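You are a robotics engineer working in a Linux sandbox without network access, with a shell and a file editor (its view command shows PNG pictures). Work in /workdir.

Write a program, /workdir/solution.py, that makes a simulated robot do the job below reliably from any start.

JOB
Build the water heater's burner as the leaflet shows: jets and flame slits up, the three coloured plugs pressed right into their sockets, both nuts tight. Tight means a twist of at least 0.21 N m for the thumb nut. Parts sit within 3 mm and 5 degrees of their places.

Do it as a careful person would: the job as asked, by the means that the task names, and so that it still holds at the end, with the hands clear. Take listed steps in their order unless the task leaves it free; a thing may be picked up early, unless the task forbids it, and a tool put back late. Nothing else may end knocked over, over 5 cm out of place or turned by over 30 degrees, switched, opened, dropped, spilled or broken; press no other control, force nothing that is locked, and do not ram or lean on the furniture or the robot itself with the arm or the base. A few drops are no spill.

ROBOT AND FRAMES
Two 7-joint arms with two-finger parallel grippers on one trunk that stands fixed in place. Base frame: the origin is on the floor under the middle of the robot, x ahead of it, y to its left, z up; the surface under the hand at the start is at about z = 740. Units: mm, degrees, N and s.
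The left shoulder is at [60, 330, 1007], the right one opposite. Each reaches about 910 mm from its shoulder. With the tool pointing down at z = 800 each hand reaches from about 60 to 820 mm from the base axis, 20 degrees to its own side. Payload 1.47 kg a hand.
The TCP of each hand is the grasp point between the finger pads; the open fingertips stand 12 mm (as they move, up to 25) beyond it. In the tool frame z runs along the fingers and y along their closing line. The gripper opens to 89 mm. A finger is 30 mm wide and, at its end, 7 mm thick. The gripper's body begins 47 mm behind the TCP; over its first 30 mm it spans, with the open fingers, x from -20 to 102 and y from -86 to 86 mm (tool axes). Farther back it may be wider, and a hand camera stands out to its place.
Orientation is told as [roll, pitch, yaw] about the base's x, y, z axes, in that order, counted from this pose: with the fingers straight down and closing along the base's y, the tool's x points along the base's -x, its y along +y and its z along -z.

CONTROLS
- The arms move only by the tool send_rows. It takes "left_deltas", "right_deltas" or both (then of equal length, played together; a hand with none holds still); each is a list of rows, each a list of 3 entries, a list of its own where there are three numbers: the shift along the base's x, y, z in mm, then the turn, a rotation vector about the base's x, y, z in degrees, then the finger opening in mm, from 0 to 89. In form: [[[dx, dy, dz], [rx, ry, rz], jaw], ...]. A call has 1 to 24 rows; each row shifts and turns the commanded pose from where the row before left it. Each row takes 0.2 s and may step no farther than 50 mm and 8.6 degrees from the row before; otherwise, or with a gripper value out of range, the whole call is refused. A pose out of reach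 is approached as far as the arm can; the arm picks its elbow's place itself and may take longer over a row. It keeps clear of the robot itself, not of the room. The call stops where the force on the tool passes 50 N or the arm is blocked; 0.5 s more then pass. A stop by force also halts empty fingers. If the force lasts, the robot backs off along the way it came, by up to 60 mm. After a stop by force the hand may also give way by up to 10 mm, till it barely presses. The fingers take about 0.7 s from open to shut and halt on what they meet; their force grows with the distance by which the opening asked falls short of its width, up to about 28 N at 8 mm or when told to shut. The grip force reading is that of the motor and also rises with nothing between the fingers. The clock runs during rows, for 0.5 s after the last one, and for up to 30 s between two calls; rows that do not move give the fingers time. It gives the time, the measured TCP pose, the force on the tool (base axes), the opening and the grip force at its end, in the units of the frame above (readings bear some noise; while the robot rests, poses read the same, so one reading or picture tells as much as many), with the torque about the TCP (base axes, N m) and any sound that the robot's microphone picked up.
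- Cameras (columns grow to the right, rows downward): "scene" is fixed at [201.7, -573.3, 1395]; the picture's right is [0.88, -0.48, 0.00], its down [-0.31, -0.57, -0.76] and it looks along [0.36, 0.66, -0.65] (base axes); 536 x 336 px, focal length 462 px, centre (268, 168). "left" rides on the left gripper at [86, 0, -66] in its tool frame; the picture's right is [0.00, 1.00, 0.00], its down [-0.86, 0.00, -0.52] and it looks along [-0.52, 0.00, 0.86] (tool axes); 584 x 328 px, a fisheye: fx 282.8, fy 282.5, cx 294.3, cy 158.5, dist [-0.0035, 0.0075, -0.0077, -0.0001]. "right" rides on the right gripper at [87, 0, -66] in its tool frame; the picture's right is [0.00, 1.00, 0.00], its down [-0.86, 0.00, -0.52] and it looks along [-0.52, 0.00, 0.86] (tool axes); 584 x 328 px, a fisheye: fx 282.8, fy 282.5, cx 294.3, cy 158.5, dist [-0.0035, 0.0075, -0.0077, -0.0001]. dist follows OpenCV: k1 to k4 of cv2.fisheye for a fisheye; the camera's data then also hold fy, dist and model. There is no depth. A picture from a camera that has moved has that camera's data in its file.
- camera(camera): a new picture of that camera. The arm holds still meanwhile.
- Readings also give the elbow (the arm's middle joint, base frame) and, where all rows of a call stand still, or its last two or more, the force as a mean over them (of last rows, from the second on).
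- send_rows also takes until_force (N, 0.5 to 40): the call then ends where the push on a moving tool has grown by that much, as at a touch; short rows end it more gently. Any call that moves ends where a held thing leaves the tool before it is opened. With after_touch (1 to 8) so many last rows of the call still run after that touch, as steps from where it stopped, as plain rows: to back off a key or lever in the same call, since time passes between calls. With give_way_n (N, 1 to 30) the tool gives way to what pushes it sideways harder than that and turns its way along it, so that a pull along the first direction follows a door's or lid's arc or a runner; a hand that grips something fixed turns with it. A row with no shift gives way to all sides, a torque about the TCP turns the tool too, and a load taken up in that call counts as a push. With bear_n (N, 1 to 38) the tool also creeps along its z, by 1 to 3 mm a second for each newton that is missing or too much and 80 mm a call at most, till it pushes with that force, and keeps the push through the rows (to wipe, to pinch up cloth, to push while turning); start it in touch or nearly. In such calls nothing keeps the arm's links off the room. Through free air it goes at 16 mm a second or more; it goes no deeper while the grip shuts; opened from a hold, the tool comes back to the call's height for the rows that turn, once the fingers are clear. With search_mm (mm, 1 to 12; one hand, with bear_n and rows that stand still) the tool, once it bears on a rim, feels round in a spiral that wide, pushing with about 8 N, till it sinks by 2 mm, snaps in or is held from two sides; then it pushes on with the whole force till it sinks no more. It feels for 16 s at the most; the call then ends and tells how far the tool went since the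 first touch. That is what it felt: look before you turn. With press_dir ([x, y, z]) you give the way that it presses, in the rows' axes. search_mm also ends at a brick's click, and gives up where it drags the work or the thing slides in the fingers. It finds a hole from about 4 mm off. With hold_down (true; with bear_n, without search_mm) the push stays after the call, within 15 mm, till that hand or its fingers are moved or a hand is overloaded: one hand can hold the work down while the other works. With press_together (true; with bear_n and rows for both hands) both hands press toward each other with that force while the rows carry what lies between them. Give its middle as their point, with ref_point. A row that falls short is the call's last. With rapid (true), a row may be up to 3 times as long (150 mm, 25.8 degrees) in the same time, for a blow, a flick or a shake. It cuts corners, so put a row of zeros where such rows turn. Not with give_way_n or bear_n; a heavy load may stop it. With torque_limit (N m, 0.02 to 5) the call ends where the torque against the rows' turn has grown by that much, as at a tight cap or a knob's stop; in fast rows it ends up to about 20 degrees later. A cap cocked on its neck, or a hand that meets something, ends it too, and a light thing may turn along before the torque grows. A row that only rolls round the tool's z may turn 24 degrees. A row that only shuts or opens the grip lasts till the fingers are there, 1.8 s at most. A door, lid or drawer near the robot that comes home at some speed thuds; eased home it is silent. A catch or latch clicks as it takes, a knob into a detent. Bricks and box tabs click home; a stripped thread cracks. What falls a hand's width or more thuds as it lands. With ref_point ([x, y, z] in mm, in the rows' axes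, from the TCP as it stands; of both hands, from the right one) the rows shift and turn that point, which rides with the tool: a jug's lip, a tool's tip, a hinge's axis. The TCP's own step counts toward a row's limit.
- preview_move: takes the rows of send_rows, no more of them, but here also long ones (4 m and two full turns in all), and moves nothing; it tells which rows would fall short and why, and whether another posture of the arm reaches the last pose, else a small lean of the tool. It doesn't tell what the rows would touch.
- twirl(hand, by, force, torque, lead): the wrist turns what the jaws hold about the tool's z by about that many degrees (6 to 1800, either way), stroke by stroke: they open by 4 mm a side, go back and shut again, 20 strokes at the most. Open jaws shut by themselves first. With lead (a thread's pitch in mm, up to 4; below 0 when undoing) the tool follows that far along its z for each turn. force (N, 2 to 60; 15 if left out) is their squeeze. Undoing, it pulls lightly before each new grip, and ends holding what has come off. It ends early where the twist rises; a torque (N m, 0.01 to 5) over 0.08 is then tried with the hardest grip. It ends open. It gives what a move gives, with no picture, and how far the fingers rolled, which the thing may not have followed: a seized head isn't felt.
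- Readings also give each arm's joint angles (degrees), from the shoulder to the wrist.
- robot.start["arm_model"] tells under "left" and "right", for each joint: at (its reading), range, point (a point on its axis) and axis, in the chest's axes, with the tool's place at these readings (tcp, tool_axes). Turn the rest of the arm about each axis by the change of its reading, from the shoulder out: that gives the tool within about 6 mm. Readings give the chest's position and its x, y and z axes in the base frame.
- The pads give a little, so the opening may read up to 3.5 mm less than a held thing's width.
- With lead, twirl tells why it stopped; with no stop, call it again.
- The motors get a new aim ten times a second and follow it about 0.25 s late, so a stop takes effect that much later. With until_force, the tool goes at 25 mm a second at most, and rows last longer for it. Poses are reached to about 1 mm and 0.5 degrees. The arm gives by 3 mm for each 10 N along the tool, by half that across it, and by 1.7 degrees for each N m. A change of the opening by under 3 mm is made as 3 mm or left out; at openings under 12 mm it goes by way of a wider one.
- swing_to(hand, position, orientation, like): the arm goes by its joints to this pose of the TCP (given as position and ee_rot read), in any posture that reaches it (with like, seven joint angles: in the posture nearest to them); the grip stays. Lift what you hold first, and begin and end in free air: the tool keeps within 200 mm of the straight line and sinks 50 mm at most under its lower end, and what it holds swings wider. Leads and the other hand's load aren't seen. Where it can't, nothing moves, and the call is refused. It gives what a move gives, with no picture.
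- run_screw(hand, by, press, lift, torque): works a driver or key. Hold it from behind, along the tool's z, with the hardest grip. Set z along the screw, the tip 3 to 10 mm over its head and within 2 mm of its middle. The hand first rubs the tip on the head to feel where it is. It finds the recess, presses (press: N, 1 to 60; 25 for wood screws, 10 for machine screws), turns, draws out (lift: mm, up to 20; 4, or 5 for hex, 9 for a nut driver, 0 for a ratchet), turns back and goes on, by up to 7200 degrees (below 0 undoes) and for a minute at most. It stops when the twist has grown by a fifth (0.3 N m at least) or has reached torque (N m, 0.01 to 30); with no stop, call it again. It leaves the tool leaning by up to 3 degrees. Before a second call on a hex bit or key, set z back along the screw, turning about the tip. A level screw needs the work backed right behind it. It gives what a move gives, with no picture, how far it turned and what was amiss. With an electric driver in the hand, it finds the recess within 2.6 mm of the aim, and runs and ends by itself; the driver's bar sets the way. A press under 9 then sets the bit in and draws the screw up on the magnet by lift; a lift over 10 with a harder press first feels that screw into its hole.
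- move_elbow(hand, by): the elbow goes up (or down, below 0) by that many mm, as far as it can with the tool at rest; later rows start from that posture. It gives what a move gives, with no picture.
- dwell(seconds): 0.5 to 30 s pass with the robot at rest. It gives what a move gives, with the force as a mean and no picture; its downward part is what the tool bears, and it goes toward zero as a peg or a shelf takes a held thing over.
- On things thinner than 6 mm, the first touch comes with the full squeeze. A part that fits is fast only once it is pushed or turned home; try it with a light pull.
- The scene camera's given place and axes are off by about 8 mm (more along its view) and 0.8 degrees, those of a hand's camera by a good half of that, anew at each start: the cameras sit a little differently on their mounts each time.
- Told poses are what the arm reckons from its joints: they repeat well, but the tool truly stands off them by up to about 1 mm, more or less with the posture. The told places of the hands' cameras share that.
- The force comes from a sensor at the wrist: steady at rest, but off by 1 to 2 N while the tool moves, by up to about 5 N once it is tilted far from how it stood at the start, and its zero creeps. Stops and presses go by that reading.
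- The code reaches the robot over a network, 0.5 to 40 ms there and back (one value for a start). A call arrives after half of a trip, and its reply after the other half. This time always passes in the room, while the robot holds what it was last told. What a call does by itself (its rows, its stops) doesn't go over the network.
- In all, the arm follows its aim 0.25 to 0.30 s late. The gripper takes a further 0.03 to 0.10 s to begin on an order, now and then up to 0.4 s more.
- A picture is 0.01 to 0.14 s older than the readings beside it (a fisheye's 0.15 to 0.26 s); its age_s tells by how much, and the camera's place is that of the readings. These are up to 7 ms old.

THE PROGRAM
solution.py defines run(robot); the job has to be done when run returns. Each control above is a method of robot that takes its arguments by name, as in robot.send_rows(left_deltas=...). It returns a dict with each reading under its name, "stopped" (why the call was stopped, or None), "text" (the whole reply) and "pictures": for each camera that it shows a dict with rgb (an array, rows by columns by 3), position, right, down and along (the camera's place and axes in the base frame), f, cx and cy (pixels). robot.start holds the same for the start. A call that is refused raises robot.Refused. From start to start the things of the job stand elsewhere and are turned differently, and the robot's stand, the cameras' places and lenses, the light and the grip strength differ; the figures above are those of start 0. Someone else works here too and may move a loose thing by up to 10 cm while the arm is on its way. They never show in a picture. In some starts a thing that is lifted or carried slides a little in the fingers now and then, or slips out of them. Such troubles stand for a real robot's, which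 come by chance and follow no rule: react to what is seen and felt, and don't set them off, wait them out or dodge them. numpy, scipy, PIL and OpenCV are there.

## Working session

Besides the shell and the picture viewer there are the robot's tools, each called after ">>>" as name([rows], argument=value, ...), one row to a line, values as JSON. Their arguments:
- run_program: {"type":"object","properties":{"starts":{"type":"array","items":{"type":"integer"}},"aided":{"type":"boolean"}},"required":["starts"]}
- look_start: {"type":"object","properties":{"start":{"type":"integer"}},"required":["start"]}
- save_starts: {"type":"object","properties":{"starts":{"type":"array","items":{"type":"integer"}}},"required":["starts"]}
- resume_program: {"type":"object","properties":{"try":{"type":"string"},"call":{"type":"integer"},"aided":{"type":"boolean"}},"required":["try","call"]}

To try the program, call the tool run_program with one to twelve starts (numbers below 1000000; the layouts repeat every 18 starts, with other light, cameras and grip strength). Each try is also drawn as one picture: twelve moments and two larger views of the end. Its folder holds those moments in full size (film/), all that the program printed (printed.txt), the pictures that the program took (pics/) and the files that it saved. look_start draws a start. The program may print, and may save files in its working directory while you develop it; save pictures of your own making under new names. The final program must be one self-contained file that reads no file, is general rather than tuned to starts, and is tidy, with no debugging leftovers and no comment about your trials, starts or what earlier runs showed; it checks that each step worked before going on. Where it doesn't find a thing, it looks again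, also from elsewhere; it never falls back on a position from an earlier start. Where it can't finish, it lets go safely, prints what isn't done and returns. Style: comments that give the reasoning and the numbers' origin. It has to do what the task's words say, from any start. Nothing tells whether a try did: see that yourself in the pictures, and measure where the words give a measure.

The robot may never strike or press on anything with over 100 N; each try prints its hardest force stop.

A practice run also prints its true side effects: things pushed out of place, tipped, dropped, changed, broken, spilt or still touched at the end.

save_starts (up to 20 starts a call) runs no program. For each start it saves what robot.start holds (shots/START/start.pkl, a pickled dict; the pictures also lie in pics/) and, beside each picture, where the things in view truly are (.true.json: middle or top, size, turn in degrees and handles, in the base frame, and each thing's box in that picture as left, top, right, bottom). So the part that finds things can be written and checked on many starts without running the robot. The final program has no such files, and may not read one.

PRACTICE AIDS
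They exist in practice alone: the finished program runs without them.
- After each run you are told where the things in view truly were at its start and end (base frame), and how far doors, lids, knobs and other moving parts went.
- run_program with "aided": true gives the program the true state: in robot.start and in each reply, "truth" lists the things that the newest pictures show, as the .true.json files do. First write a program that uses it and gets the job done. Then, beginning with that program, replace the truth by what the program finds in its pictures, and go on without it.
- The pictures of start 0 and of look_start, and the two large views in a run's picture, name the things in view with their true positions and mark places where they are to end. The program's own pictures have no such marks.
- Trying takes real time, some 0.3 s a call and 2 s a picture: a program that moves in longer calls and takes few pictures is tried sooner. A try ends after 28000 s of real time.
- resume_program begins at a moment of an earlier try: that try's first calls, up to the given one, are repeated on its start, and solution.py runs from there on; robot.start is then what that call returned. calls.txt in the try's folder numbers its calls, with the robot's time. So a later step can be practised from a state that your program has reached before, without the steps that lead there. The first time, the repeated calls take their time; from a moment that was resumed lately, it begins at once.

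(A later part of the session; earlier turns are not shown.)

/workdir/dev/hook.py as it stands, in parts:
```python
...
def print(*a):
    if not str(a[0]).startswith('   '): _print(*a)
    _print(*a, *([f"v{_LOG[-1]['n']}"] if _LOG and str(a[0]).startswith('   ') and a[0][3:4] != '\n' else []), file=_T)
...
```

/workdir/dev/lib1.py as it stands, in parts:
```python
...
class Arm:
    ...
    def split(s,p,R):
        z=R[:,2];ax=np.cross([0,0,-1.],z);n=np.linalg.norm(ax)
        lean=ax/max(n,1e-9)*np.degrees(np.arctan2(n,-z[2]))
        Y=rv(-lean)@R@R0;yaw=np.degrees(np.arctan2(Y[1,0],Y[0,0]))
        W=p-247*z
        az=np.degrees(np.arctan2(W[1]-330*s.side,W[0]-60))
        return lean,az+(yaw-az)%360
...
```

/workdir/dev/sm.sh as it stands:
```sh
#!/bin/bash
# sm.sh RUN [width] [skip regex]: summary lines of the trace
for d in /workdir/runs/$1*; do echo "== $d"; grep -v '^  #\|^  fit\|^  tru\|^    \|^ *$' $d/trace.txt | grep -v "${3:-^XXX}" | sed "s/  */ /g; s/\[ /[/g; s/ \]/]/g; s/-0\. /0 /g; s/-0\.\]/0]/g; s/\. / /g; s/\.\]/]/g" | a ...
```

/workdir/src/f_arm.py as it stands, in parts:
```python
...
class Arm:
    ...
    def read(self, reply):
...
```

>>> run_program(starts=[117,118,119,120,121,122,123,124,125,114])

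```text
start 117: the program ran to its end; ended at 1463 s after 752 calls; force stops 0; side effects: none; picture: runs/035_start117/film.png
truly, at the start (base frame, mm): burner frame middle [605.0, -100.0, 794.0], turned -90.0 degrees; jet manifold middle [717.0, -104.0, 753.0], turned -91.0 degrees; burner bar middle [573.0, 171.0, 775.0], turned -116.0 degrees; burner bar middle [558.0, 141.0, 775.0], turned -116.0 degrees; burner bar middle [543.0, 111.0, 775.0], turned -116.0 degrees; burner bar middle [595.0, -318.0, 775.0], turned -97.0 degrees; burner bar middle [591.0, -351.0, 775.0], turned -97.0 degrees; burner bar middle [587.0, -385.0, 775.0], turned -97.0 degrees; clamp strap middle [782.0, -75.0, 756.0], turned -94.0 degrees; thumb nut middle [698.0, 120.0, 747.0], turned -55.0 degrees; thumb nut middle [664.0, 62.0, 747.0], turned -173.0 degrees; pilot nozzle middle [624.0, -257.0, 747.0], turned 175.0 degrees; spark plug middle [799.0, -251.0, 747.0], turned -55.0 degrees; flame probe middle [784.0, -354.0, 747.0], turned 177.0 degrees; vinegar bottle middle [498.0, 260.0, 793.0], turned -90.0 degrees; pepper pot middle [388.0, 265.0, 769.0], turned 90.0 degrees
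truly, at the end (base frame, mm): burner frame middle [604.0, -101.0, 794.0], turned -90.0 degrees; jet manifold middle [622.0, -101.0, 757.0], turned 90.0 degrees; burner bar middle [622.0, -86.0, 799.0], turned -91.0 degrees; burner bar middle [622.0, -56.0, 799.0], turned -90.0 degrees; burner bar middle [622.0, -26.0, 799.0], turned 90.0 degrees; burner bar middle [622.0, -116.0, 799.0], turned -90.0 degrees; burner bar middle [622.0, -146.0, 799.0], turned -90.0 degrees; burner bar middle [622.0, -176.0, 799.0], turned -90.0 degrees; clamp strap middle [622.0, -101.0, 832.0], turned -91.0 degrees; thumb nut middle [622.0, -214.0, 843.0], turned 20.0 degrees; thumb nut middle [623.0, 12.0, 843.0], turned 162.0 degrees; pilot nozzle middle [543.0, -100.0, 807.0], turned 179.0 degrees; spark plug middle [543.0, -60.0, 807.0], turned 110.0 degrees; flame probe middle [543.0, -140.0, 807.0], turned -118.0 degrees; cruet stand middle [448.0, 425.0, 756.0], turned -90.0 degrees; cruet handle middle [593.0, 425.0, 826.0], turned 90.0 degrees
thumb nut 2: the part has slipped out of the fingers
The burner is built.
real s 995

start 118: the program ran to its end; ended at 1378 s after 754 calls; force stops 0; side effects: none; picture: runs/035_start118/film.png
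truly, at the start (base frame, mm): burner frame middle [605.0, -50.0, 794.0], turned -90.0 degrees; jet manifold middle [744.0, -48.0, 753.0], turned -85.0 degrees; burner bar middle [540.0, 190.0, 775.0], turned -119.0 degrees; burner bar middle [523.0, 161.0, 775.0], turned -119.0 degrees; burner bar middle [507.0, 131.0, 775.0], turned -119.0 degrees; burner bar middle [573.0, -215.0, 775.0], turned -91.0 degrees; burner bar middle [573.0, -249.0, 775.0], turned -91.0 degrees; burner bar middle [572.0, -283.0, 775.0], turned -91.0 degrees; clamp strap middle [800.0, -26.0, 756.0], turned -91.0 degrees; thumb nut middle [755.0, 199.0, 747.0], turned 145.0 degrees; thumb nut middle [706.0, 126.0, 747.0], turned -127.0 degrees; pilot nozzle middle [485.0, -67.0, 747.0], turned 21.0 degrees; spark plug middle [662.0, -325.0, 747.0], turned -90.0 degrees; flame probe middle [610.0, -345.0, 747.0], turned 89.0 degrees; filter housing middle [553.0, -400.0, 793.0], turned 90.0 degrees; filter housing middle [643.0, -400.0, 793.0], turned 90.0 degrees
truly, at the end (base frame, mm): burner frame middle [604.0, -50.0, 794.0], turned -90.0 degrees; jet manifold middle [621.0, -51.0, 757.0], turned -90.0 degrees; burner bar middle [622.0, -35.0, 799.0], turned -90.0 degrees; burner bar middle [622.0, -5.0, 799.0], turned -90.0 degrees; burner bar middle [622.0, 24.0, 799.0], turned -90.0 degrees; burner bar middle [622.0, -65.0, 799.0], turned -90.0 degrees; burner bar middle [622.0, -96.0, 799.0], turned -90.0 degrees; burner bar middle [621.0, -125.0, 799.0], turned -90.0 degrees; clamp strap middle [621.0, -51.0, 832.0], turned 90.0 degrees; thumb nut middle [622.0, -164.0, 843.0], turned -155.0 degrees; thumb nut middle [622.0, 62.0, 843.0], turned -153.0 degrees; pilot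 nozzle middle [543.0, -50.0, 807.0], turned -138.0 degrees; spark plug middle [543.0, -10.0, 807.0], turned 172.0 degrees; flame probe middle [543.0, -90.0, 807.0], turned -141.0 degrees; cruet stand middle [448.0, 475.0, 756.0], turned -90.0 degrees; cruet handle middle [593.0, 475.0, 826.0], turned 90.0 degrees
red plug: the part is not to be seen
The burner is built.
real s 957

start 119: the program ran to its end; ended at 1310 s after 653 calls; force stops 0; side effects: none; picture: runs/035_start119/film.png
truly, at the start (base frame, mm): burner frame middle [456.0, -40.0, 794.0], turned -28.0 degrees; jet manifold middle [641.0, 19.0, 753.0], turned -88.0 degrees; burner bar middle [538.0, 186.0, 775.0], turned -90.0 degrees; burner bar middle [538.0, 152.0, 775.0], turned -90.0 degrees; burner bar middle [537.0, 118.0, 775.0], turned -90.0 degrees; burner bar middle [517.0, -217.0, 775.0], turned -63.0 degrees; burner bar middle [532.0, -247.0, 775.0], turned -63.0 degrees; burner bar middle [547.0, -277.0, 775.0], turned -63.0 degrees; clamp strap middle [741.0, -50.0, 756.0], turned -90.0 degrees; thumb nut middle [498.0, 243.0, 747.0], turned 126.0 degrees; thumb nut middle [566.0, 257.0, 747.0], turned 50.0 degrees; pilot nozzle middle [691.0, -130.0, 747.0], turned -43.0 degrees; spark plug middle [655.0, -175.0, 747.0], turned 137.0 degrees; flame probe middle [741.0, -254.0, 747.0], turned -67.0 degrees; vinegar bottle middle [448.0, 310.0, 793.0], turned -90.0 degrees; slotted block middle [538.0, 152.0, 751.0], turned -90.0 degrees
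truly, at the end (base frame, mm): burner frame middle [453.0, -39.0, 794.0], turned -28.0 degrees; jet manifold middle [460.0, -23.0, 757.0], turned -28.0 degrees; burner bar middle [447.0, -16.0, 799.0], turned -28.0 degrees; burner bar middle [421.0, -2.0, 799.0], turned 152.0 degrees; burner bar middle [395.0, 12.0, 799.0], turned -28.0 degrees; burner bar middle [474.0, -30.0, 799.0], turned -28.0 degrees; burner bar middle [501.0, -44.0, 799.0], turned -28.0 degrees; burner bar middle [527.0, -58.0, 799.0], turned -28.0 degrees; clamp strap middle [461.0, -23.0, 832.0], turned -28.0 degrees; thumb nut middle [361.0, 29.0, 843.0], turned -35.0 degrees; thumb nut middle [561.0, -76.0, 843.0], turned 84.0 degrees; pilot nozzle middle [424.0, -93.0, 807.0], turned -99.0 degrees; spark plug middle [389.0, -74.0, 807.0], turned -57.0 degrees; flame probe middle [460.0, -112.0, 807.0], turned -136.0 degrees; cruet handle middle [543.0, 475.0, 826.0], turned 90.0 degrees; cruet stand middle [398.0, 475.0, 756.0], turned -90.0 degrees
The burner is built.
real s 883

start 120: the program ran to its end; ended at 1242 s after 635 calls; force stops 0; side effects: none; picture: runs/035_start120/film.png
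truly, at the start (base frame, mm): burner frame middle [555.0, 50.0, 794.0], turned -90.0 degrees; jet manifold middle [682.0, 54.0, 753.0], turned -89.0 degrees; burner bar middle [539.0, 297.0, 775.0], turned -101.0 degrees; burner bar middle [532.0, 263.0, 775.0], turned -101.0 degrees; burner bar middle [526.0, 230.0, 775.0], turned -101.0 degrees; burner bar middle [527.0, -116.0, 775.0], turned -96.0 degrees; burner bar middle [524.0, -150.0, 775.0], turned -96.0 degrees; burner bar middle [520.0, -183.0, 775.0], turned -96.0 degrees; clamp strap middle [739.0, 72.0, 756.0], turned -88.0 degrees; thumb nut middle [710.0, 290.0, 747.0], turned -73.0 degrees; thumb nut middle [637.0, 264.0, 747.0], turned 80.0 degrees; pilot nozzle middle [384.0, -27.0, 747.0], turned -46.0 degrees; spark plug middle [757.0, -92.0, 748.0], turned 159.0 degrees; flame probe middle [714.0, -209.0, 747.0], turned 31.0 degrees; cruet handle middle [543.0, 575.0, 826.0], turned 90.0 degrees; cruet stand middle [398.0, 575.0, 756.0], turned -90.0 degrees
truly, at the end (base frame, mm): burner frame middle [554.0, 48.0, 794.0], turned -90.0 degrees; jet manifold middle [572.0, 49.0, 757.0], turned 90.0 degrees; burner bar middle [571.0, -27.0, 799.0], turned -90.0 degrees; burner bar middle [572.0, 3.0, 799.0], turned -90.0 degrees; burner bar middle [572.0, 33.0, 799.0], turned -90.0 degrees; burner bar middle [572.0, 123.0, 799.0], turned -90.0 degrees; burner bar middle [572.0, 93.0, 799.0], turned -90.0 degrees; burner bar middle [572.0, 63.0, 799.0], turned -90.0 degrees; clamp strap middle [572.0, 48.0, 832.0], turned 90.0 degrees; thumb nut middle [571.0, -65.0, 843.0], turned -95.0 degrees; thumb nut middle [572.0, 161.0, 843.0], turned 8.0 degrees; pilot nozzle middle [493.0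, 49.0, 807.0], turned 176.0 degrees; spark plug middle [493.0, 89.0, 807.0], turned 165.0 degrees; flame probe middle [493.0, 9.0, 807.0], turned 162.0 degrees; pepper pot middle [338.0, 415.0, 769.0], turned 90.0 degrees; cruet handle middle [543.0, 575.0, 826.0], turned 90.0 degrees
The burner is built.
real s 830

start 121: the program ran to its end; ended at 1500 s after 757 calls; force stops 0; side effects: none; picture: runs/035_start121/film.png
truly, at the start (base frame, mm): burner frame middle [571.0, -44.0, 794.0], turned -86.0 degrees; jet manifold middle [680.0, -50.0, 753.0], turned -90.0 degrees; burner bar middle [436.0, 208.0, 775.0], turned -102.0 degrees; burner bar middle [429.0, 174.0, 775.0], turned -102.0 degrees; burner bar middle [422.0, 141.0, 775.0], turned -102.0 degrees; burner bar middle [416.0, -143.0, 775.0], turned -88.0 degrees; burner bar middle [417.0, -177.0, 775.0], turned -88.0 degrees; burner bar middle [418.0, -211.0, 775.0], turned -88.0 degrees; clamp strap middle [743.0, -5.0, 756.0], turned -85.0 degrees; thumb nut middle [700.0, 178.0, 747.0], turned 115.0 degrees; thumb nut middle [561.0, 138.0, 747.0], turned 67.0 degrees; pilot nozzle middle [684.0, -254.0, 747.0], turned -90.0 degrees; spark plug middle [764.0, -320.0, 747.0], turned 56.0 degrees; flame probe middle [741.0, -213.0, 747.0], turned 34.0 degrees; slotted block middle [417.0, -177.0, 751.0], turned -88.0 degrees; filter housing middle [503.0, -400.0, 793.0], turned 90.0 degrees
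truly, at the end (base frame, mm): burner frame middle [569.0, -44.0, 794.0], turned -87.0 degrees; jet manifold middle [588.0, -43.0, 757.0], turned 93.0 degrees; burner bar middle [589.0, -88.0, 799.0], turned -86.0 degrees; burner bar middle [586.0, -28.0, 799.0], turned -86.0 degrees; burner bar middle [582.0, 32.0, 799.0], turned -86.0 degrees; burner bar middle [584.0, 2.0, 799.0], turned -86.0 degrees; burner bar middle [588.0, -58.0, 799.0], turned 93.0 degrees; burner bar middle [592.0, -117.0, 799.0], turned -87.0 degrees; clamp strap middle [586.0, -42.0, 832.0], turned -87.0 degrees; thumb nut middle [594.0, -155.0, 843.0], turned 44.0 degrees; thumb nut middle [580.0, 70.0, 843.0], turned -1.0 degrees; pilot nozzle middle [508.0, -47.0, 807.0], turned -145.0 degrees; spark plug middle [506.0, -7.0, 807.0], turned 166.0 degrees; flame probe middle [511.0, -87.0, 807.0], turned 142.0 degrees; cruet handle middle [543.0, 475.0, 826.0], turned 90.0 degrees; cruet stand middle [398.0, 475.0, 756.0], turned -90.0 degrees
blue plug: the fingers did not close on the part
The burner is built.
real s 1052

start 122: the program ran to its end; ended at 1271 s after 660 calls; force stops 0; side effects: none; picture: runs/035_start122/film.png
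truly, at the start (base frame, mm): burner frame middle [555.0, -50.0, 794.0], turned -90.0 degrees; jet manifold middle [673.0, -49.0, 753.0], turned -94.0 degrees; burner bar middle [415.0, 189.0, 775.0], turned -105.0 degrees; burner bar middle [406.0, 156.0, 775.0], turned -105.0 degrees; burner bar middle [398.0, 123.0, 775.0], turned -105.0 degrees; burner bar middle [532.0, -262.0, 775.0], turned -74.0 degrees; burner bar middle [541.0, -295.0, 775.0], turned -74.0 degrees; burner bar middle [551.0, -327.0, 775.0], turned -74.0 degrees; clamp strap middle [741.0, 2.0, 756.0], turned -89.0 degrees; thumb nut middle [512.0, 204.0, 747.0], turned 85.0 degrees; thumb nut middle [602.0, 116.0, 747.0], turned 104.0 degrees; pilot nozzle middle [370.0, -54.0, 747.0], turned -122.0 degrees; spark plug middle [705.0, -239.0, 747.0], turned 62.0 degrees; flame probe middle [390.0, -276.0, 747.0], turned 125.0 degrees; slotted block middle [406.0, 156.0, 751.0], turned -105.0 degrees; filter housing middle [503.0, -400.0, 793.0], turned 90.0 degrees
truly, at the end (base frame, mm): burner frame middle [554.0, -49.0, 794.0], turned -91.0 degrees; jet manifold middle [571.0, -49.0, 757.0], turned 89.0 degrees; burner bar middle [572.0, -34.0, 799.0], turned -91.0 degrees; burner bar middle [572.0, -4.0, 799.0], turned -91.0 degrees; burner bar middle [572.0, 26.0, 799.0], turned -91.0 degrees; burner bar middle [571.0, -64.0, 799.0], turned -91.0 degrees; burner bar middle [570.0, -94.0, 799.0], turned -91.0 degrees; burner bar middle [570.0, -124.0, 799.0], turned -91.0 degrees; clamp strap middle [571.0, -49.0, 832.0], turned -91.0 degrees; thumb nut middle [570.0, -162.0, 843.0], turned 55.0 degrees; thumb nut middle [573.0, 64.0, 843.0], turned 33.0 degrees; pilot nozzle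 middle [492.0, -48.0, 807.0], turned -174.0 degrees; spark plug middle [493.0, -8.0, 808.0], turned 146.0 degrees; flame probe middle [492.0, -88.0, 807.0], turned 154.0 degrees; cruet handle middle [543.0, 475.0, 826.0], turned 90.0 degrees; cruet stand middle [398.0, 475.0, 756.0], turned -90.0 degrees
The burner is built.
real s 833

start 123: the program ran to its end; ended at 1292 s after 662 calls; force stops 0; side effects: none; picture: runs/035_start123/film.png
truly, at the start (base frame, mm): burner frame middle [555.0, 50.0, 794.0], turned -90.0 degrees; jet manifold middle [371.0, 39.0, 753.0], turned -104.0 degrees; burner bar middle [557.0, 293.0, 775.0], turned -81.0 degrees; burner bar middle [562.0, 259.0, 775.0], turned -81.0 degrees; burner bar middle [567.0, 225.0, 775.0], turned -81.0 degrees; burner bar middle [539.0, -121.0, 775.0], turned -87.0 degrees; burner bar middle [540.0, -155.0, 775.0], turned -87.0 degrees; burner bar middle [542.0, -189.0, 775.0], turned -87.0 degrees; clamp strap middle [740.0, 37.0, 756.0], turned -90.0 degrees; thumb nut middle [733.0, 214.0, 747.0], turned 128.0 degrees; thumb nut middle [674.0, 212.0, 747.0], turned -42.0 degrees; pilot nozzle middle [680.0, 94.0, 747.0], turned 25.0 degrees; spark plug middle [683.0, -102.0, 747.0], turned -46.0 degrees; flame probe middle [384.0, -219.0, 747.0], turned 41.0 degrees; filter housing middle [503.0, -300.0, 793.0], turned 90.0 degrees; slotted block middle [540.0, -155.0, 751.0], turned -87.0 degrees
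truly, at the end (base frame, mm): burner frame middle [556.0, 50.0, 794.0], turned -90.0 degrees; jet manifold middle [573.0, 50.0, 757.0], turned -90.0 degrees; burner bar middle [573.0, -25.0, 799.0], turned -89.0 degrees; burner bar middle [573.0, 6.0, 799.0], turned -90.0 degrees; burner bar middle [573.0, 35.0, 799.0], turned -90.0 degrees; burner bar middle [572.0, 125.0, 799.0], turned -89.0 degrees; burner bar middle [573.0, 95.0, 799.0], turned -90.0 degrees; burner bar middle [573.0, 65.0, 799.0], turned -90.0 degrees; clamp strap middle [573.0, 50.0, 832.0], turned 90.0 degrees; thumb nut middle [574.0, -62.0, 843.0], turned 100.0 degrees; thumb nut middle [573.0, 164.0, 843.0], turned -112.0 degrees; pilot nozzle middle [494.0, 50.0, 807.0], turned -145.0 degrees; spark plug middle [494.0, 90.0, 807.0], turned 168.0 degrees; flame probe middle [495.0, 10.0, 807.0], turned -110.0 degrees; pepper pot middle [338.0, 415.0, 769.0], turned 90.0 degrees; cruet handle middle [543.0, 575.0, 826.0], turned 90.0 degrees
The burner is built.
real s 877

start 124: the program ran to its end; ended at 1453 s after 742 calls; force stops 0; side effects: none; picture: runs/035_start124/film.png
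truly, at the start (base frame, mm): burner frame middle [555.0, -50.0, 794.0], turned -90.0 degrees; jet manifold middle [680.0, -45.0, 753.0], turned -99.0 degrees; burner bar middle [521.0, 179.0, 775.0], turned -95.0 degrees; burner bar middle [518.0, 145.0, 775.0], turned -95.0 degrees; burner bar middle [515.0, 111.0, 775.0], turned -95.0 degrees; burner bar middle [533.0, -224.0, 775.0], turned -90.0 degrees; burner bar middle [533.0, -258.0, 775.0], turned -90.0 degrees; burner bar middle [533.0, -292.0, 775.0], turned -90.0 degrees; clamp strap middle [758.0, -29.0, 756.0], turned -92.0 degrees; thumb nut middle [749.0, 129.0, 747.0], turned 80.0 degrees; thumb nut middle [696.0, 98.0, 747.0], turned 111.0 degrees; pilot nozzle middle [400.0, -276.0, 747.0], turned 84.0 degrees; spark plug middle [628.0, -324.0, 747.0], turned 122.0 degrees; flame probe middle [721.0, -214.0, 747.0], turned 102.0 degrees; filter housing middle [503.0, -400.0, 793.0], turned 90.0 degrees; slotted block middle [533.0, -258.0, 751.0], turned -90.0 degrees
truly, at the end (base frame, mm): burner frame middle [554.0, -50.0, 794.0], turned -90.0 degrees; jet manifold middle [572.0, -50.0, 757.0], turned 90.0 degrees; burner bar middle [571.0, -35.0, 799.0], turned -90.0 degrees; burner bar middle [572.0, -5.0, 799.0], turned -90.0 degrees; burner bar middle [571.0, 25.0, 799.0], turned -90.0 degrees; burner bar middle [572.0, -65.0, 799.0], turned -90.0 degrees; burner bar middle [572.0, -95.0, 799.0], turned -90.0 degrees; burner bar middle [571.0, -125.0, 799.0], turned -90.0 degrees; clamp strap middle [571.0, -50.0, 832.0], turned -90.0 degrees; thumb nut middle [572.0, -163.0, 843.0], turned -175.0 degrees; thumb nut middle [571.0, 63.0, 843.0], turned -8.0 degrees; pilot nozzle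 middle [492.0, -50.0, 807.0], turned 152.0 degrees; spark plug middle [492.0, -10.0, 807.0], turned 95.0 degrees; flame probe middle [492.0, -90.0, 807.0], turned 144.0 degrees; cruet handle middle [543.0, 475.0, 826.0], turned 90.0 degrees; cruet stand middle [398.0, 475.0, 756.0], turned -90.0 degrees
thumb nut 2: the hand was stopped on its way (stopped in row 7 (left hand): the held thing left the tool; the commanded pose is now the measured one)
The burner is built.
real s 1016

start 125: the program ran to its end; ended at 1372 s after 709 calls; force stops 0; side effects: none; picture: runs/035_start125/film.png
truly, at the start (base frame, mm): burner frame middle [506.0, -114.0, 794.0], turned -94.0 degrees; jet manifold middle [674.0, -83.0, 753.0], turned -94.0 degrees; burner bar middle [464.0, 122.0, 775.0], turned -68.0 degrees; burner bar middle [477.0, 90.0, 775.0], turned -68.0 degrees; burner bar middle [490.0, 59.0, 775.0], turned -68.0 degrees; burner bar middle [533.0, -274.0, 775.0], turned -90.0 degrees; burner bar middle [533.0, -308.0, 775.0], turned -90.0 degrees; burner bar middle [533.0, -342.0, 775.0], turned -90.0 degrees; clamp strap middle [729.0, -88.0, 756.0], turned -89.0 degrees; thumb nut middle [618.0, 138.0, 747.0], turned 123.0 degrees; thumb nut middle [646.0, 72.0, 747.0], turned 109.0 degrees; pilot nozzle middle [401.0, -332.0, 747.0], turned 154.0 degrees; spark plug middle [734.0, -292.0, 747.0], turned 154.0 degrees; flame probe middle [725.0, -383.0, 747.0], turned -110.0 degrees; slotted block middle [477.0, 90.0, 751.0], turned -68.0 degrees; filter housing middle [503.0, -450.0, 793.0], turned 90.0 degrees
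truly, at the end (base frame, mm): burner frame middle [503.0, -115.0, 794.0], turned -94.0 degrees; jet manifold middle [521.0, -116.0, 757.0], turned 86.0 degrees; burner bar middle [522.0, -102.0, 799.0], turned -94.0 degrees; burner bar middle [524.0, -71.0, 799.0], turned 86.0 degrees; burner bar middle [526.0, -42.0, 799.0], turned -94.0 degrees; burner bar middle [520.0, -131.0, 799.0], turned -94.0 degrees; burner bar middle [518.0, -162.0, 799.0], turned -94.0 degrees; burner bar middle [516.0, -191.0, 799.0], turned -94.0 degrees; clamp strap middle [522.0, -117.0, 832.0], turned 86.0 degrees; thumb nut middle [513.0, -229.0, 843.0], turned 125.0 degrees; thumb nut middle [529.0, -4.0, 843.0], turned 80.0 degrees; pilot nozzle middle [442.0, -111.0, 807.0], turned -180.0 degrees; spark plug middle [445.0, -71.0, 807.0], turned 89.0 degrees; flame probe middle [440.0, -151.0, 807.0], turned 134.0 degrees; cruet handle middle [543.0, 425.0, 826.0], turned 90.0 degrees; filter housing middle [503.0, -450.0, 793.0], turned 90.0 degrees
The burner is built.
real s 903

start 114: the program ran to its end; ended at 1533 s after 804 calls; force stops 0; side effects: none; picture: runs/035_start114/film.png
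truly, at the start (base frame, mm): burner frame middle [573.0, 55.0, 794.0], turned -89.0 degrees; jet manifold middle [686.0, 45.0, 753.0], turned -93.0 degrees; burner bar middle [522.0, 288.0, 775.0], turned -88.0 degrees; burner bar middle [523.0, 254.0, 775.0], turned -88.0 degrees; burner bar middle [524.0, 220.0, 775.0], turned -88.0 degrees; burner bar middle [481.0, -110.0, 775.0], turned -85.0 degrees; burner bar middle [484.0, -144.0, 775.0], turned -85.0 degrees; burner bar middle [487.0, -178.0, 775.0], turned -85.0 degrees; clamp strap middle [741.0, 105.0, 756.0], turned -88.0 degrees; thumb nut middle [709.0, 279.0, 747.0], turned -149.0 degrees; thumb nut middle [643.0, 263.0, 747.0], turned 37.0 degrees; pilot nozzle middle [797.0, -169.0, 747.0], turned 161.0 degrees; spark plug middle [716.0, -140.0, 747.0], turned -50.0 degrees; flame probe middle [596.0, -200.0, 747.0], turned -98.0 degrees; vinegar bottle middle [448.0, 410.0, 793.0], turned -90.0 degrees; cruet handle middle [543.0, 575.0, 826.0], turned 90.0 degrees
truly, at the end (base frame, mm): burner frame middle [569.0, 54.0, 794.0], turned -90.0 degrees; jet manifold middle [586.0, 54.0, 757.0], turned 90.0 degrees; burner bar middle [587.0, -21.0, 799.0], turned -89.0 degrees; burner bar middle [587.0, 9.0, 799.0], turned -90.0 degrees; burner bar middle [586.0, 39.0, 799.0], turned -90.0 degrees; burner bar middle [586.0, 129.0, 799.0], turned 90.0 degrees; burner bar middle [586.0, 99.0, 799.0], turned -90.0 degrees; burner bar middle [586.0, 69.0, 799.0], turned 90.0 degrees; clamp strap middle [586.0, 53.0, 832.0], turned -90.0 degrees; thumb nut middle [587.0, -59.0, 843.0], turned -52.0 degrees; thumb nut middle [586.0, 167.0, 843.0], turned 85.0 degrees; pilot nozzle middle [508.0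, 54.0, 807.0], turned 148.0 degrees; spark plug middle [508.0, 94.0, 807.0], turned 146.0 degrees; flame probe middle [508.0, 14.0, 807.0], turned -137.0 degrees; pepper pot middle [338.0, 415.0, 769.0], turned 90.0 degrees; cruet handle middle [543.0, 575.0, 826.0], turned 90.0 degrees
thumb nut 1: the hand was stopped on its way (stopped in row 6 (left hand): the held thing left the tool; the commanded pose is now the measured one)
The burner is built.
real s 1039
```

```bash
cd /workdir; awk '/^white plug|^   $/{} /^  #(14[3-9]|1[5-9][0-9]|2[0-7][0-9]) /{print} /^      .*heard/{print}' runs/034_start115/trace.txt | sed 's/  */ /g; s/T\[[^]]*\]//; s/send_ //' | cut -c1-130 | awk 'NR<=14 || (NR>14 && NR%9==0) || NR>122' | head -50
```

```text
 #143 r n3 d[0. 0. 0.] j0.0 {} -> p[451.8 106.1 836.9] F[-0.2 1.2 0.9]  w14.8 
 #144 r n2 d[ 1.4 -0.8 -6. ] j0.0 {'until_force': 10} -> p[453.1 104.9 830.1] F[-0.5 1.2 0.9]  w14.8 
 #145 r n3 d[0. 0.2 0.8] j0.0 {} -> p[452.5 105. 831.5] F[-0.2 1.1 0.8]  w14.8 
 #146 r n3 d[ 0.3 0.1 -0.6] j0.0 {} -> p[453.3 105.7 831.4] F[-0.3 1. 0.9]  w14.8 
 #147 r n3 d[-0.1 -0.2 -0.5] j0.0 {} -> p[453.4 105.7 830.7] F[0. 1.3 0.8]  w14.8 
 #148 r n3 d[-0.1 -0.2 0.2] j0.0 {} -> p[453.1 105.2 830.8] F[-0.4 1.1 1. ]  w14.8 
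 #149 r n14 d[ 0. 0. -20.3] j0.0 {'until_force': 7} -> p[453.1 104.8 827.8] F[-0.7 0.6 1.1]  w14.8 the force on the tool changed b
 #150 r n3 d[0. 0. 0.] j0.0 {} -> p[453.1 105. 828.1] F[-0.3 1. 1.1]  w14.8 
 #151 r n1 d[0. 0. 3.] j0.0 {} -> p[452.8 105.1 831.2] F[-0.2 1. 0.8]  w14.8 
 #152 r n3 d[ 1.1 0.1 -0.3] j0.0 {} -> p[453.7 105.2 830.9] F[-0.5 1.3 1.1]  w14.8 
 #153 r n3 d[ 0.3 0. -0. ] j0.0 {} -> p[453.8 105.1 831. ] F[-0.3 1.2 0.9]  w14.8 
 #154 r n3 d[ 0.2 0.1 -0.1] j0.0 {} -> p[454.1 105.3 831.1] F[-0.1 1.3 0.9]  w14.8 
 #155 r n14 d[ 0. 0. -20.7] j0.0 {'until_force': 7} -> p[454.3 105.6 828.6] F[-0.4 1.2 1.5]  w14.8 the force on the tool changed b
 #156 r n3 d[0. 0. 0.] j0.0 {} -> p[454.3 105.6 828.6] F[-0.3 1.3 1.2]  w14.8 
 #160 r n3 d[0.2 0.1 1. ] j0.0 {} -> p[453.7 105.6 831.7] F[-0.2 1.4 1.1]  w14.8 
 #169 r n3 d[ 0.1 0.2 -0.7] j0.0 {} -> p[452.7 106.3 830.4] F[-0.3 1.1 0.8]  w14.8 
 #178 r n3 d[ 0.5 -0.8 1.1] j0.0 {} -> p[452.1 104.1 830.9] F[-0.5 1.1 1.1]  w14.8 
 #187 r n3 d[ 0.1 -0.2 0.1] j0.0 {} -> p[453.7 105. 830.7] F[-0.4 1.1 0.7]  w14.8 
 #196 r n3 d[0. 0. 0.] j0.0 {} -> p[453.6 105.2 828.4] F[-0.5 1. 1. ]  w14.8 
 #205 r n1 d[0. 0. 3.] j0.0 {} -> p[455.5 105.4 831.9] F[-0.4 1.3 0.8]  w14.8 
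 #214 r n3 d[0. 0. 0.] j0.0 {} -> p[453.8 107.5 828.6] F[-0.1 1.1 1. ]  w14.8 
 #223 r n3 d[ 0. -0.4 0.2] j0.0 {} -> p[452.1 107.4 830.4] F[-0.2 1.2 0.9]  w14.8 
 #232 r n3 d[-0.2 -0.9 -1. ] j0.0 {} -> p[451.6 105.4 830.3] F[-0.3 1. 0.8]  w14.8 
 #241 r n3 d[-0.2 0.1 -0.6] j0.0 {} -> p[451.7 103.9 830.2] F[-0.3 1.3 0.8]  w14.8 
 #250 r n4 d[ 0.1 -0.1 -1.9] j0.0 {} -> p[452. 103.5 813.2] F[-2.2 1.4 13.4]  w14.8 
 #258 r n4 d[0.4 0.4 0.3] j0.0 {} -> p[452. 103.3 813.2] F[2.3 1.7 2.1]  w14.8 
 #265 r n1 d[0. 0. 0.] j38.0 {} -> p[ 729.7 -119.4 818.3] F[-0.3 0.5 0.7]  w37.6 
 #267 r n1 d[ 1.1 -0.9 -19.6] j38.0 {} -> p[ 730.4 -119.4 799.2] F[0.3 0.6 0.8]  w37.6 
 #268 r n11 d[ 0.4 -0.9 -30.5] j38.0 {'until_force': 5} -> p[ 730.9 -120.6 767.8] F[-0.1 0.4 0.7]  w37.6 
 #269 r n3 d[0. 0. 0.] j0.0 {} -> p[ 730.9 -120.7 767.7] F[0. 0.5 0.7]  w0.0 
 #270 r n3 d[0. 0. 0.] j38.0 {} -> p[ 731. -120.7 768.3] F[0.1 0.3 0.7]  w38.0 
 #271 r n24 d[-364.3 -322.5 283.6] j38.0 {} -> p[ 367.3 -444.4 1051.1] F[-0.2 0.3 0.4]  w38.0 q[-70 -41 36 131 23 82 -36]
 #272 r n5 d[-87.3 -75.6 48.9] j38.0 {} -> p[ 280.2 -520.2 1100. ] F[-0.1 0.2 0.8]  w38.0 
 #273 r swing n0 d j {'hand': 'right', 'position': [280.0, -520.0, 1100.0], 'orientation': [0.0, 0.0, 140.0], 'like': [-40.8150838
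 #274 l n11 d[ 30.2 -69.7 -50.8] j89.0 {} -> p[ 309.4 450.7 1049.4] F[-1.2 -0.5 0.7]  w88.9 
 #275 l n1 d[0. 0. 0.] j89.0 {} -> p[ 309.4 450.9 1049.8] F[-1.3 -0.7 0.6]  w88.9 
 #277 l n5 d[ 0.9 -170.9 -0.7] j89.0 {} -> p[ 310.7 278.9 1048.3] F[-1. -1.1 0.9]  w88.9 
 #278 l n1 d[0. 0. 0.] j89.0 {} -> p[ 310.8 279.1 1048.5] F[-1. -0.7 0.8]  w88.9 
 heard: snap
 heard: snap
 heard: thud
```

```bash
cd /workdir; for r in 118 121; do dev/sm.sh 035_start$r 700 '^   \(held\|confirm\|survey\)' | grep "plug"; done; for r in 117 124 114; do dev/sm.sh 035_start$r 600 '^   \(held\|confirm\|survey\)' | grep "nut .:"; done; cat > dev/snaps.py <<'E'
import glob,re,sys
# calls between a plug's touch and the snap
for f in sorted(sum((glob.glob(f'/workdir/runs/{r}*/trace.txt') for r in sys.argv[1:]),[])):
    L=open(f).read().split('\n');out=[];name=None;n=None;grips=0
    for i,l in enumerate(L):
        if re.match(r'(white|blue|red) plug$',l): name=l[0];n=None
        elif l.startswith('bar 1'): name=None
        if name and l.startswith('   touch'): n=0;t=l.split()[1];grips=0
        if name and n is not None and l.startswith('  #'):
            n+=1;m=re.search(r'F\[([^\]]*)\]',l);F=float(m.group(1).split()[2]);grips+=' j0.0' not in l
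        if name and n is not None and 'snap' in l: out.append(f'{name}:{n}c/{t}/g{grips}');n=None
    print(f.split('/')[-2],*out)
E
python3 dev/snaps.py 034 035
```

```text
white plug | plan R 15.0 0 False 27 v113 | pick [-3.9 -1.6 0] 0.0 0.45 v118 | plan L 15.0 0 True 50 v128 | pick [-7.6 10.3 0] 9.0 0.36 v142 | touch 5.6 v156
blue plug | plan L 15.0 0 False 0 v156 | pick [-2.2 0.2 0] 0.3 0.32 v187 | plan L 15.0 0 True 50 v197 | pick [-0.3 -0.9 0] 0.8 0.39 v209 | touch 13.6 v223 | touch 13.3 v223 | touch 5.3 v223
red plug
red plug: the part is not to be seen | stock [('red', [607, -358, 748])] v323 | plan R 15.0 0 False 10 v323 | pick [2.1 -4.6 0] 0.9 0.4 v330 | plan L 15.0 0 True 50 v340 | pick [0.4 1.4 0] 0.5 0.46 v355 | touch 7.4 v369
white plug | plan R 15.0 0 False 10 v118 | pick [-0.4 0.1 0] 1.1 0.59 v125 | plan R 15.0 0 True 50 v135 | pick [-4.4 -2 0] 0.7 0.48 v147 | touch 5.1 v161
blue plug | plan R 60 0 False 1 v161 | pick [-0.4 0.6 0] 0.4 0.28 v196
blue plug: the fingers did not close on the part | stock [('blue', [715, -318, 748])] v256 | plan R 15.0 0 False 6 v256 | pick [0 0.9 0] 0.0 0.5 v263 | plan L 15.0 0 True 50 v273 | pick [-0.1 0.9 0] 4.5 0.39 v287 | touch 4.9 v301
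red plug | plan R 15.0 0 False 10 v301 | pick [-0.2 0.1 0] 0.9 0.5 v341 | plan R 15.0 0 True 50 v351 | pick [0.8 1.1 0] 0.3 0.44 v364 | touch 7.6 v379
thumb nut 2: the part has slipped out of the fingers | stock [('nut', [421, 29, 740])] v697 | seek [421.3 28.7 745] [421.4 30 747.1] 0 0.62 v711 | plan R 28 0 True 0 v711 | pick [-0.7 0.6 0] 0.1 0.63 v722 | touch 6.8 v736 | turned 2213.0 True v736
thumb nut 2: the hand was stopped on its way (stopped in row 7 (left hand): the held thing left the tool; the commanded pose is now the measured one) | stock [('nut', [700, 109, 740])] v645 | seek [700.4 108.7 745.4] [699.9 108.8 747] 1 0.65 v659 | plan L 28 0 False 0 v659 | pick [-0.3 0.2 0] 0.4 0.63 v667 | plan R 28 0 True 0 v677 | pick [0.7 -2.1 0] 0.2 0.67 v691 | touch 8.7 v705 | touch 9.8 v705 | touch 9.7 v705 | touch 5.3 v705 | touch 5.0 v705 | turned 2176.0 True v705
thumb nut 1: the hand was stopped on its way (stopped in row 6 (left hand): the held thing left the tool; the commanded pose is now the measured one) | stock [('nut', [709, 279, 740]), ('nut', [670, 199, 740])] v649 | seek [669.8 198.5 746.7] [669.9 198.1 746.9] 179 0.49 v663 | plan L 28 1 False 50 v663 | pick [0.1 0.7 0] 0.0 0.29 v671 | plan L 28 0 False 50 v682 | pick [1.3 -1.4 0] 0.6 0.33 v694 | plan L 28 0 True 0 v704 | pick [0.3 1.7 0] 0.2 0.57 v716 | touch 6.9 v731 | turned 2184.0 True v731
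034_start108 w:9c/5.1/g0 b:8c/4.9/g0 r:8c/8.1/g0
034_start109 w:9c/7.6/g0 b:6c/5.0/g0 r:11c/8.1/g0
034_start110 w:9c/8.0/g0 b:6c/5.0/g0 r:9c/8.7/g0
034_start111 w:9c/8.8/g0 b:8c/5.1/g0 r:8c/7.0/g0
034_start112 w:6c/6.0/g0 b:6c/5.2/g0 r:7c/5.2/g0
034_start113 w:5c/4.7/g0 b:9c/5.7/g0 r:8c/5.6/g0
034_start114 w:12c/7.6/g0 b:9c/5.2/g0 r:9c/8.4/g0
034_start115 w:8c/8.5/g0 b:7c/5.3/g0 r:7c/5.1/g0
034_start116 w:8c/5.8/g0 b:5c/5.2/g0 r:9c/9.1/g0
035_start114 w:11c/8.0/g0 b:8c/4.7/g0 r:38c/5.2/g2
035_start117 w:9c/5.4/g0 b:9c/5.2/g0 r:11c/7.3/g0
035_start118 w:7c/5.6/g0 b:8c/5.3/g0 r:11c/7.4/g0
035_start119 w:8c/6.1/g0 b:6c/4.6/g0 r:9c/5.1/g0
035_start120 w:10c/9.9/g0 b:10c/5.2/g0 r:11c/7.6/g0
035_start121 w:9c/5.1/g0 b:9c/4.9/g0 r:9c/7.6/g0
035_start122 w:11c/8.0/g0 b:8c/4.7/g0 r:11c/8.1/g0
035_start123 w:10c/9.5/g0 b:7c/4.9/g0 r:8c/5.2/g0
035_start124 w:9c/8.3/g0 b:9c/4.7/g0 r:8c/5.0/g0
035_start125 w:9c/8.1/g0 b:8c/4.9/g0 r:7c/7.4/g0
```

```bash
cd /workdir; awk '/^red plug/{p=1} /^bar 1/{p=0} p' runs/035_start114/trace.txt | awk '/touch/{q=1} q||/held|plan|fit/' | sed 's/  */ /g; s/send_ //; s/ {} ->//' | cut -c1-135 | head -64; dev/sm.sh 034_start115 900 | grep "^white"; grep "fit check" runs/034_start115/trace.txt | sed -n 4,5p
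```

```text
 plan R 15.0 0 False 0 v203
 held [-0.1 0.7 0.3] 0.61 v247
 held [-0. 0.2 -0.2] 0.67 v251
 plan L 15.0 0 True 50 v251
 held [-0.2 0.5 -0.6] 0.68 v273
 held [ 1.9 -0.2 -0.8] 0.72 v278
 fit check_frame frame v[278] match 0.58 moved [ 0.1 -0.1 0.5] rot [ 0.1 -0. -0.1] at [590.1 55.2 740.5]
 held [ 1.6 -0.4 -1. ] 0.68 v282
 fit check_frame frame v[282] match 0.58 moved [-0.4 0.1 0.4] rot [-0.1 0.2 0.1] at [589.7 55.3 740.4]
 touch 5.2 v282
 #286 l n3 d[0. 0. 0.] j0.0 p[491.6 1.6 819.9] F[-0.8 -0.7 -0.4] T[-0.01, -0.08, 0.0] w14.8 
 #287 l n4 d[ 1.1 0.6 -4.1] j0.0 p[492.7 1.8 819.3] F[-4. 0.7 8.2] T[0.15, -0.14, 0.07] w14.8 
 #288 l n4 d[-0.2 0.4 -1.5] j0.0 p[493. 2.1 819. ] F[-3.9 0.6 9.9] T[0.14, -0.17, 0.06] w14.8 
 #289 l n4 d[-0.4 0.3 -1. ] j0.0 p[493. 2.1 818.9] F[-3.4 0.8 10.2] T[0.16, -0.21, 0.05] w14.8 
 #290 l n4 d[-0.3 0.3 -1. ] j0.0 p[492.6 2.2 818.6] F[-3.8 1.2 11.8] T[0.18, -0.23, 0.07] w14.8 
 #291 l n4 d[-0.5 0.3 -0.5] j0.0 p[492.6 2.3 818.2] F[-3.1 0.6 13. ] T[0.21, -0.29, 0.06] w14.8 
 #292 l n4 d[ 0.2 0.5 -2.5] j0.0 p[492.8 2.3 817.3] F[-3.9 1.1 15. ] T[0.25, -0.34, 0.07] w14.8 
 #293 l n4 d[-0.1 0.5 -1.9] j0.0 p[493.1 2.5 815.8] F[-2.5 0.4 14.8] T[0.21, -0.35, 0.02] w14.8 
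 #294 l n4 d[ 0.2 0.4 -2. ] j0.0 p[493.1 2.9 813.9] F[-3.5 -0.1 14.8] T[0.16, -0.33, 0.01] w14.8 
 #295 l n4 d[-0.1 0.3 -1.9] j0.0 p[493.5 3.1 812.1] F[-3.7 -0.3 15. ] T[0.21, -0.35, 0.03] w14.8 
 #296 l n4 d[-0.1 0.2 -1.8] j0.0 p[493.5 2.9 811.2] F[-3.9 0.1 15.9] T[0.19, -0.35, 0.04] w14.8 
 #297 l n4 d[-0.2 0.3 -1.5] j0.0 p[493.5 2.8 811.1] F[-4. 1.1 18.6] T[0.21, -0.4, 0.03] w14.8 
 #298 l n4 d[-0.4 0.3 -0.8] j0.0 p[493.5 2.8 811. ] F[-3.1 0.6 20.1] T[0.23, -0.42, 0.04] w14.8 
 #299 l n4 d[-0.3 0.2 -0.4] j0.0 p[493.5 2.8 811. ] F[-3.3 0.7 20.1] T[0.21, -0.43, 0.02] w14.8 
 #300 l n4 d[ 0.2 0.6 -2.7] j0.0 p[493.4 2.9 810.9] F[-5.2 0.8 26.2] T[0.28, -0.46, 0.07] w14.8 
 #301 l n4 d[-0.7 0.3 -0.8] j0.0 p[493.4 2.8 810.8] F[-6. 1.3 28.6] T[0.3, -0.48, 0.06] w14.8 
 #302 l n4 d[-1. 0.2 -0.1] j0.0 p[493.3 2.9 810.8] F[-2.9 0.7 27.5] T[0.29, -0.54, 0.04] w14.8 
 #303 l n4 d[-0.2 0.3 -0.6] j0.0 p[493.3 2.9 810.7] F[-2.9 0.6 27.4] T[0.3, -0.56, 0.03] w14.8 
 #304 l n4 d[-0.2 0.2 -0.7] j0.0 p[492.8 2.7 810.2] F[-2.3 -0.4 28. ] T[0.26, -0.59, 0.0] w14.8 
 #305 l n4 d[ 0.4 0.4 -2.7] j0.0 p[492.7 2.7 810. ] F[-4.7 0.6 33.5] T[0.29, -0.62, 0.02] w14.8 
 #306 l n4 d[-0.5 0.3 -1. ] j0.0 p[492.7 2.6 809.9] F[-5.6 1. 35.6] T[0.33, -0.66, 0.04] w14.8 
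 #307 l n4 d[-0.9 0.2 -0.4] j0.0 p[492.5 2.6 809.8] F[-3.9 -0.5 34.5] T[0.32, -0.67, 0.03] w14.8 
 #308 l n4 d[-0.4 0. -0.8] j0.0 p[492.5 2.6 809.7] F[-4.5 0.1 37.1] T[0.31, -0.66, 0.01] w14.8 
 #309 l n4 d[-0.8 0. -0. ] j0.0 p[492.4 2.6 809.7] F[-1.4 -0.9 35.9] T[0.3, -0.69, -0.01] w14.8 
 #310 l n4 d[-2.9 -1.7 10.1] j0.0 p[490. 3.7 809.9] F[ 6.3 -2.9 15.1] T[0.05, -0.52, -0.13] w14.8 
 #311 l n4 d[ 0.5 -1. 3.8] j0.0 p[489.4 3.7 810.1] F[ 5.4 -2.2 8.6] T[-0.01, -0.41, -0.14] w14.8 
 #312 l n4 d[ 0.8 -0.6 2. ] j0.0 p[488.3 3.9 809.9] F[ 4. -2.4 5.6] T[-0.02, -0.32, -0.12] w14.8 
 #313 l n4 d[ 0.7 -0.5 1.3] j0.0 p[488.3 3.9 809.9] F[ 3.2 -1.7 4. ] T[-0.03, -0.3, -0.1] w14.8 
 #314 l n4 d[ 0.6 -0.3 0.9] j0.0 p[488.4 3.9 809.9] F[ 2.2 -1.3 2.7] T[-0.05, -0.24, -0.07] w14.8 
 #315 l n4 d[ 0.5 -0.2 0.6] j0.0 p[488.4 3.9 810. ] F[ 1.4 -2.1 0.9] T[-0.06, -0.21, -0.08] w14.8 
 #316 l n4 d[ 0.4 -0.3 0.1] j0.0 p[488.4 3.8 810. ] F[ 1. -1.8 2.3] T[-0.04, -0.19, -0.1] w14.8 
 #317 l n4 d[ 0.2 -0.3 0.6] j0.0 p[488.4 3.8 810. ] F[ 0.9 -1.9 2.5] T[-0.04, -0.2, -0.08] w14.8 
 #318 l n3 d[0. 0. 0.] j22.8 p[487.9 4.1 808.8] F[-1.1 -0.3 0. ] T[0.03, -0.13, 0.0] w22.9 
 #319 l n1 d[ 3.7 -2.5 10.8] j22.8 p[491.7 1.7 820.4] F[-1. -0.1 -0.3] T[0.01, -0.15, -0.02] w22.9 
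 #320 l n3 d[0. 0. 0.] j0.0 p[491.7 3.9 820.2] F[-2.5 2.2 0.7] T[0.09, -0.13, 0.05] w14.8 
 #321 l n4 d[ 0.7 1.1 -3.8] j0.0 p[491.8 4. 820. ] F[-5.7 3. 9. ] T[0.23, -0.19, 0.11] w14.8 
 #322 l n4 d[-0.6 0.7 -1.2] j0.0 p[491.8 4. 819.4] F[-4.5 2.1 9.4] T[0.18, -0.19, 0.07] w14.8 
 #323 l n4 d[-0.4 0.6 -1.2] j0.0 p[491.8 4. 817.9] F[-2.5 1. 7.5] T[0.14, -0.2, 0.04] w14.8 
 heard: snap
 #324 l n4 d[ 0.2 0.5 -1.8] j0.0 p[491.9 4.1 817.5] F[-3.4 1.3 9.8] T[0.18, -0.26, 0.06] w14.8 
 #325 l n4 d[-0.2 0.4 -1.1] j0.0 p[491.8 4.1 817.4] F[-4.2 1.8 12.2] T[0.22, -0.26, 0.08] w14.8 
 #326 l n4 d[-0.6 0.4 -0.4] j0.0 p[491.6 4.3 817.2] F[-3.5 1.3 13.7] T[0.23, -0.31, 0.06] w14.8 
 #327 l n4 d[-0.5 0.3 0. ] j0.0 p[491.6 4.4 817.2] F[-3.6 1.4 13.6] T[0.23, -0.32, 0.05] w14.8 
 #328 l n4 d[-0.5 0.3 -0. ] j0.0 p[491.4 4.5 817.1] F[-0.5 0.4 12.3] T[0.19, -0.37, 0.0] w14.8 
 #329 l n4 d[-0.8 -0.4 3.4] j0.0 p[490.9 4.7 817. ] F[ 3.8 -1.5 3.7] T[0.05, -0.32, -0.06] w14.8 
 #330 l n4 d[ 0.8 -0.3 0.7] j0.0 p[490.9 4.7 817.1] F[ 1.6 -0.7 4.6] T[0.05, -0.28, -0.05] w14.8 
 #331 l n4 d[ 0.2 -0.2 1.1] j0.0 p[491. 4.6 817.1] F[0.5 0.2 3.4] T[0.05, -0.24, -0.03] w14.8 
 #332 l n4 d[ 0.1 -0. 0.8] j0.0 p[491. 4.6 817.1] F[ 1.7 -0.3 1.5] T[0.04, -0.23, -0.03] w14.8 
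 #333 l n3 d[0. 0. 0.] j22.8 p[489.9 5. 816.7] F[-1. -0.3 0. ] T[0.02, -0.12, 0.0] w22.9 
 #334 l n4 d[ 0. -0.1 50. ] j22.8 p[489.5 5. 867.1] F[-1. -0.2 0.2] T[0.0, -0.11, -0.02] w22.9 
 
white plug | plan R 15.0 0 True 50 v119 | pick [-1.8 -0.3 0] 0.1 0.4 v127 | held [0.2 -0.3 0.5] 0.58 v133 | held [0 0.8 0.4] 0.54 v138 | held [-0.5 -0.2 0.7] 0.32 v142 | touch 14.4 v142 | touch 15.3 v142 | touch 15.4 v142 | touch 15.4 v142 | touch 13.5 v142 | touch 13.1 v142 | touch 14.5 v142 | touch 14.9 v142 | touch 15.2 v142 | touch 15.3 v142 | touch 15.2 v142 | touch 15.1 v142 | touch 15.2 v142 | touch 15.0 v142 | touch 14.3 v142 | touch 8.5 v142
  fit check_frame frame v[138] match 0.62 moved [-0.6  0.4 -0.4] rot [-0.5  0.3 -0.1] at [542.6  53.5 739.6]
  fit check_frame frame v[142] match 0.54 moved [ 0.8 -0.1  0.1] rot [-0.4  0.3 -0. ] at [543.4  53.4 740.1]
```

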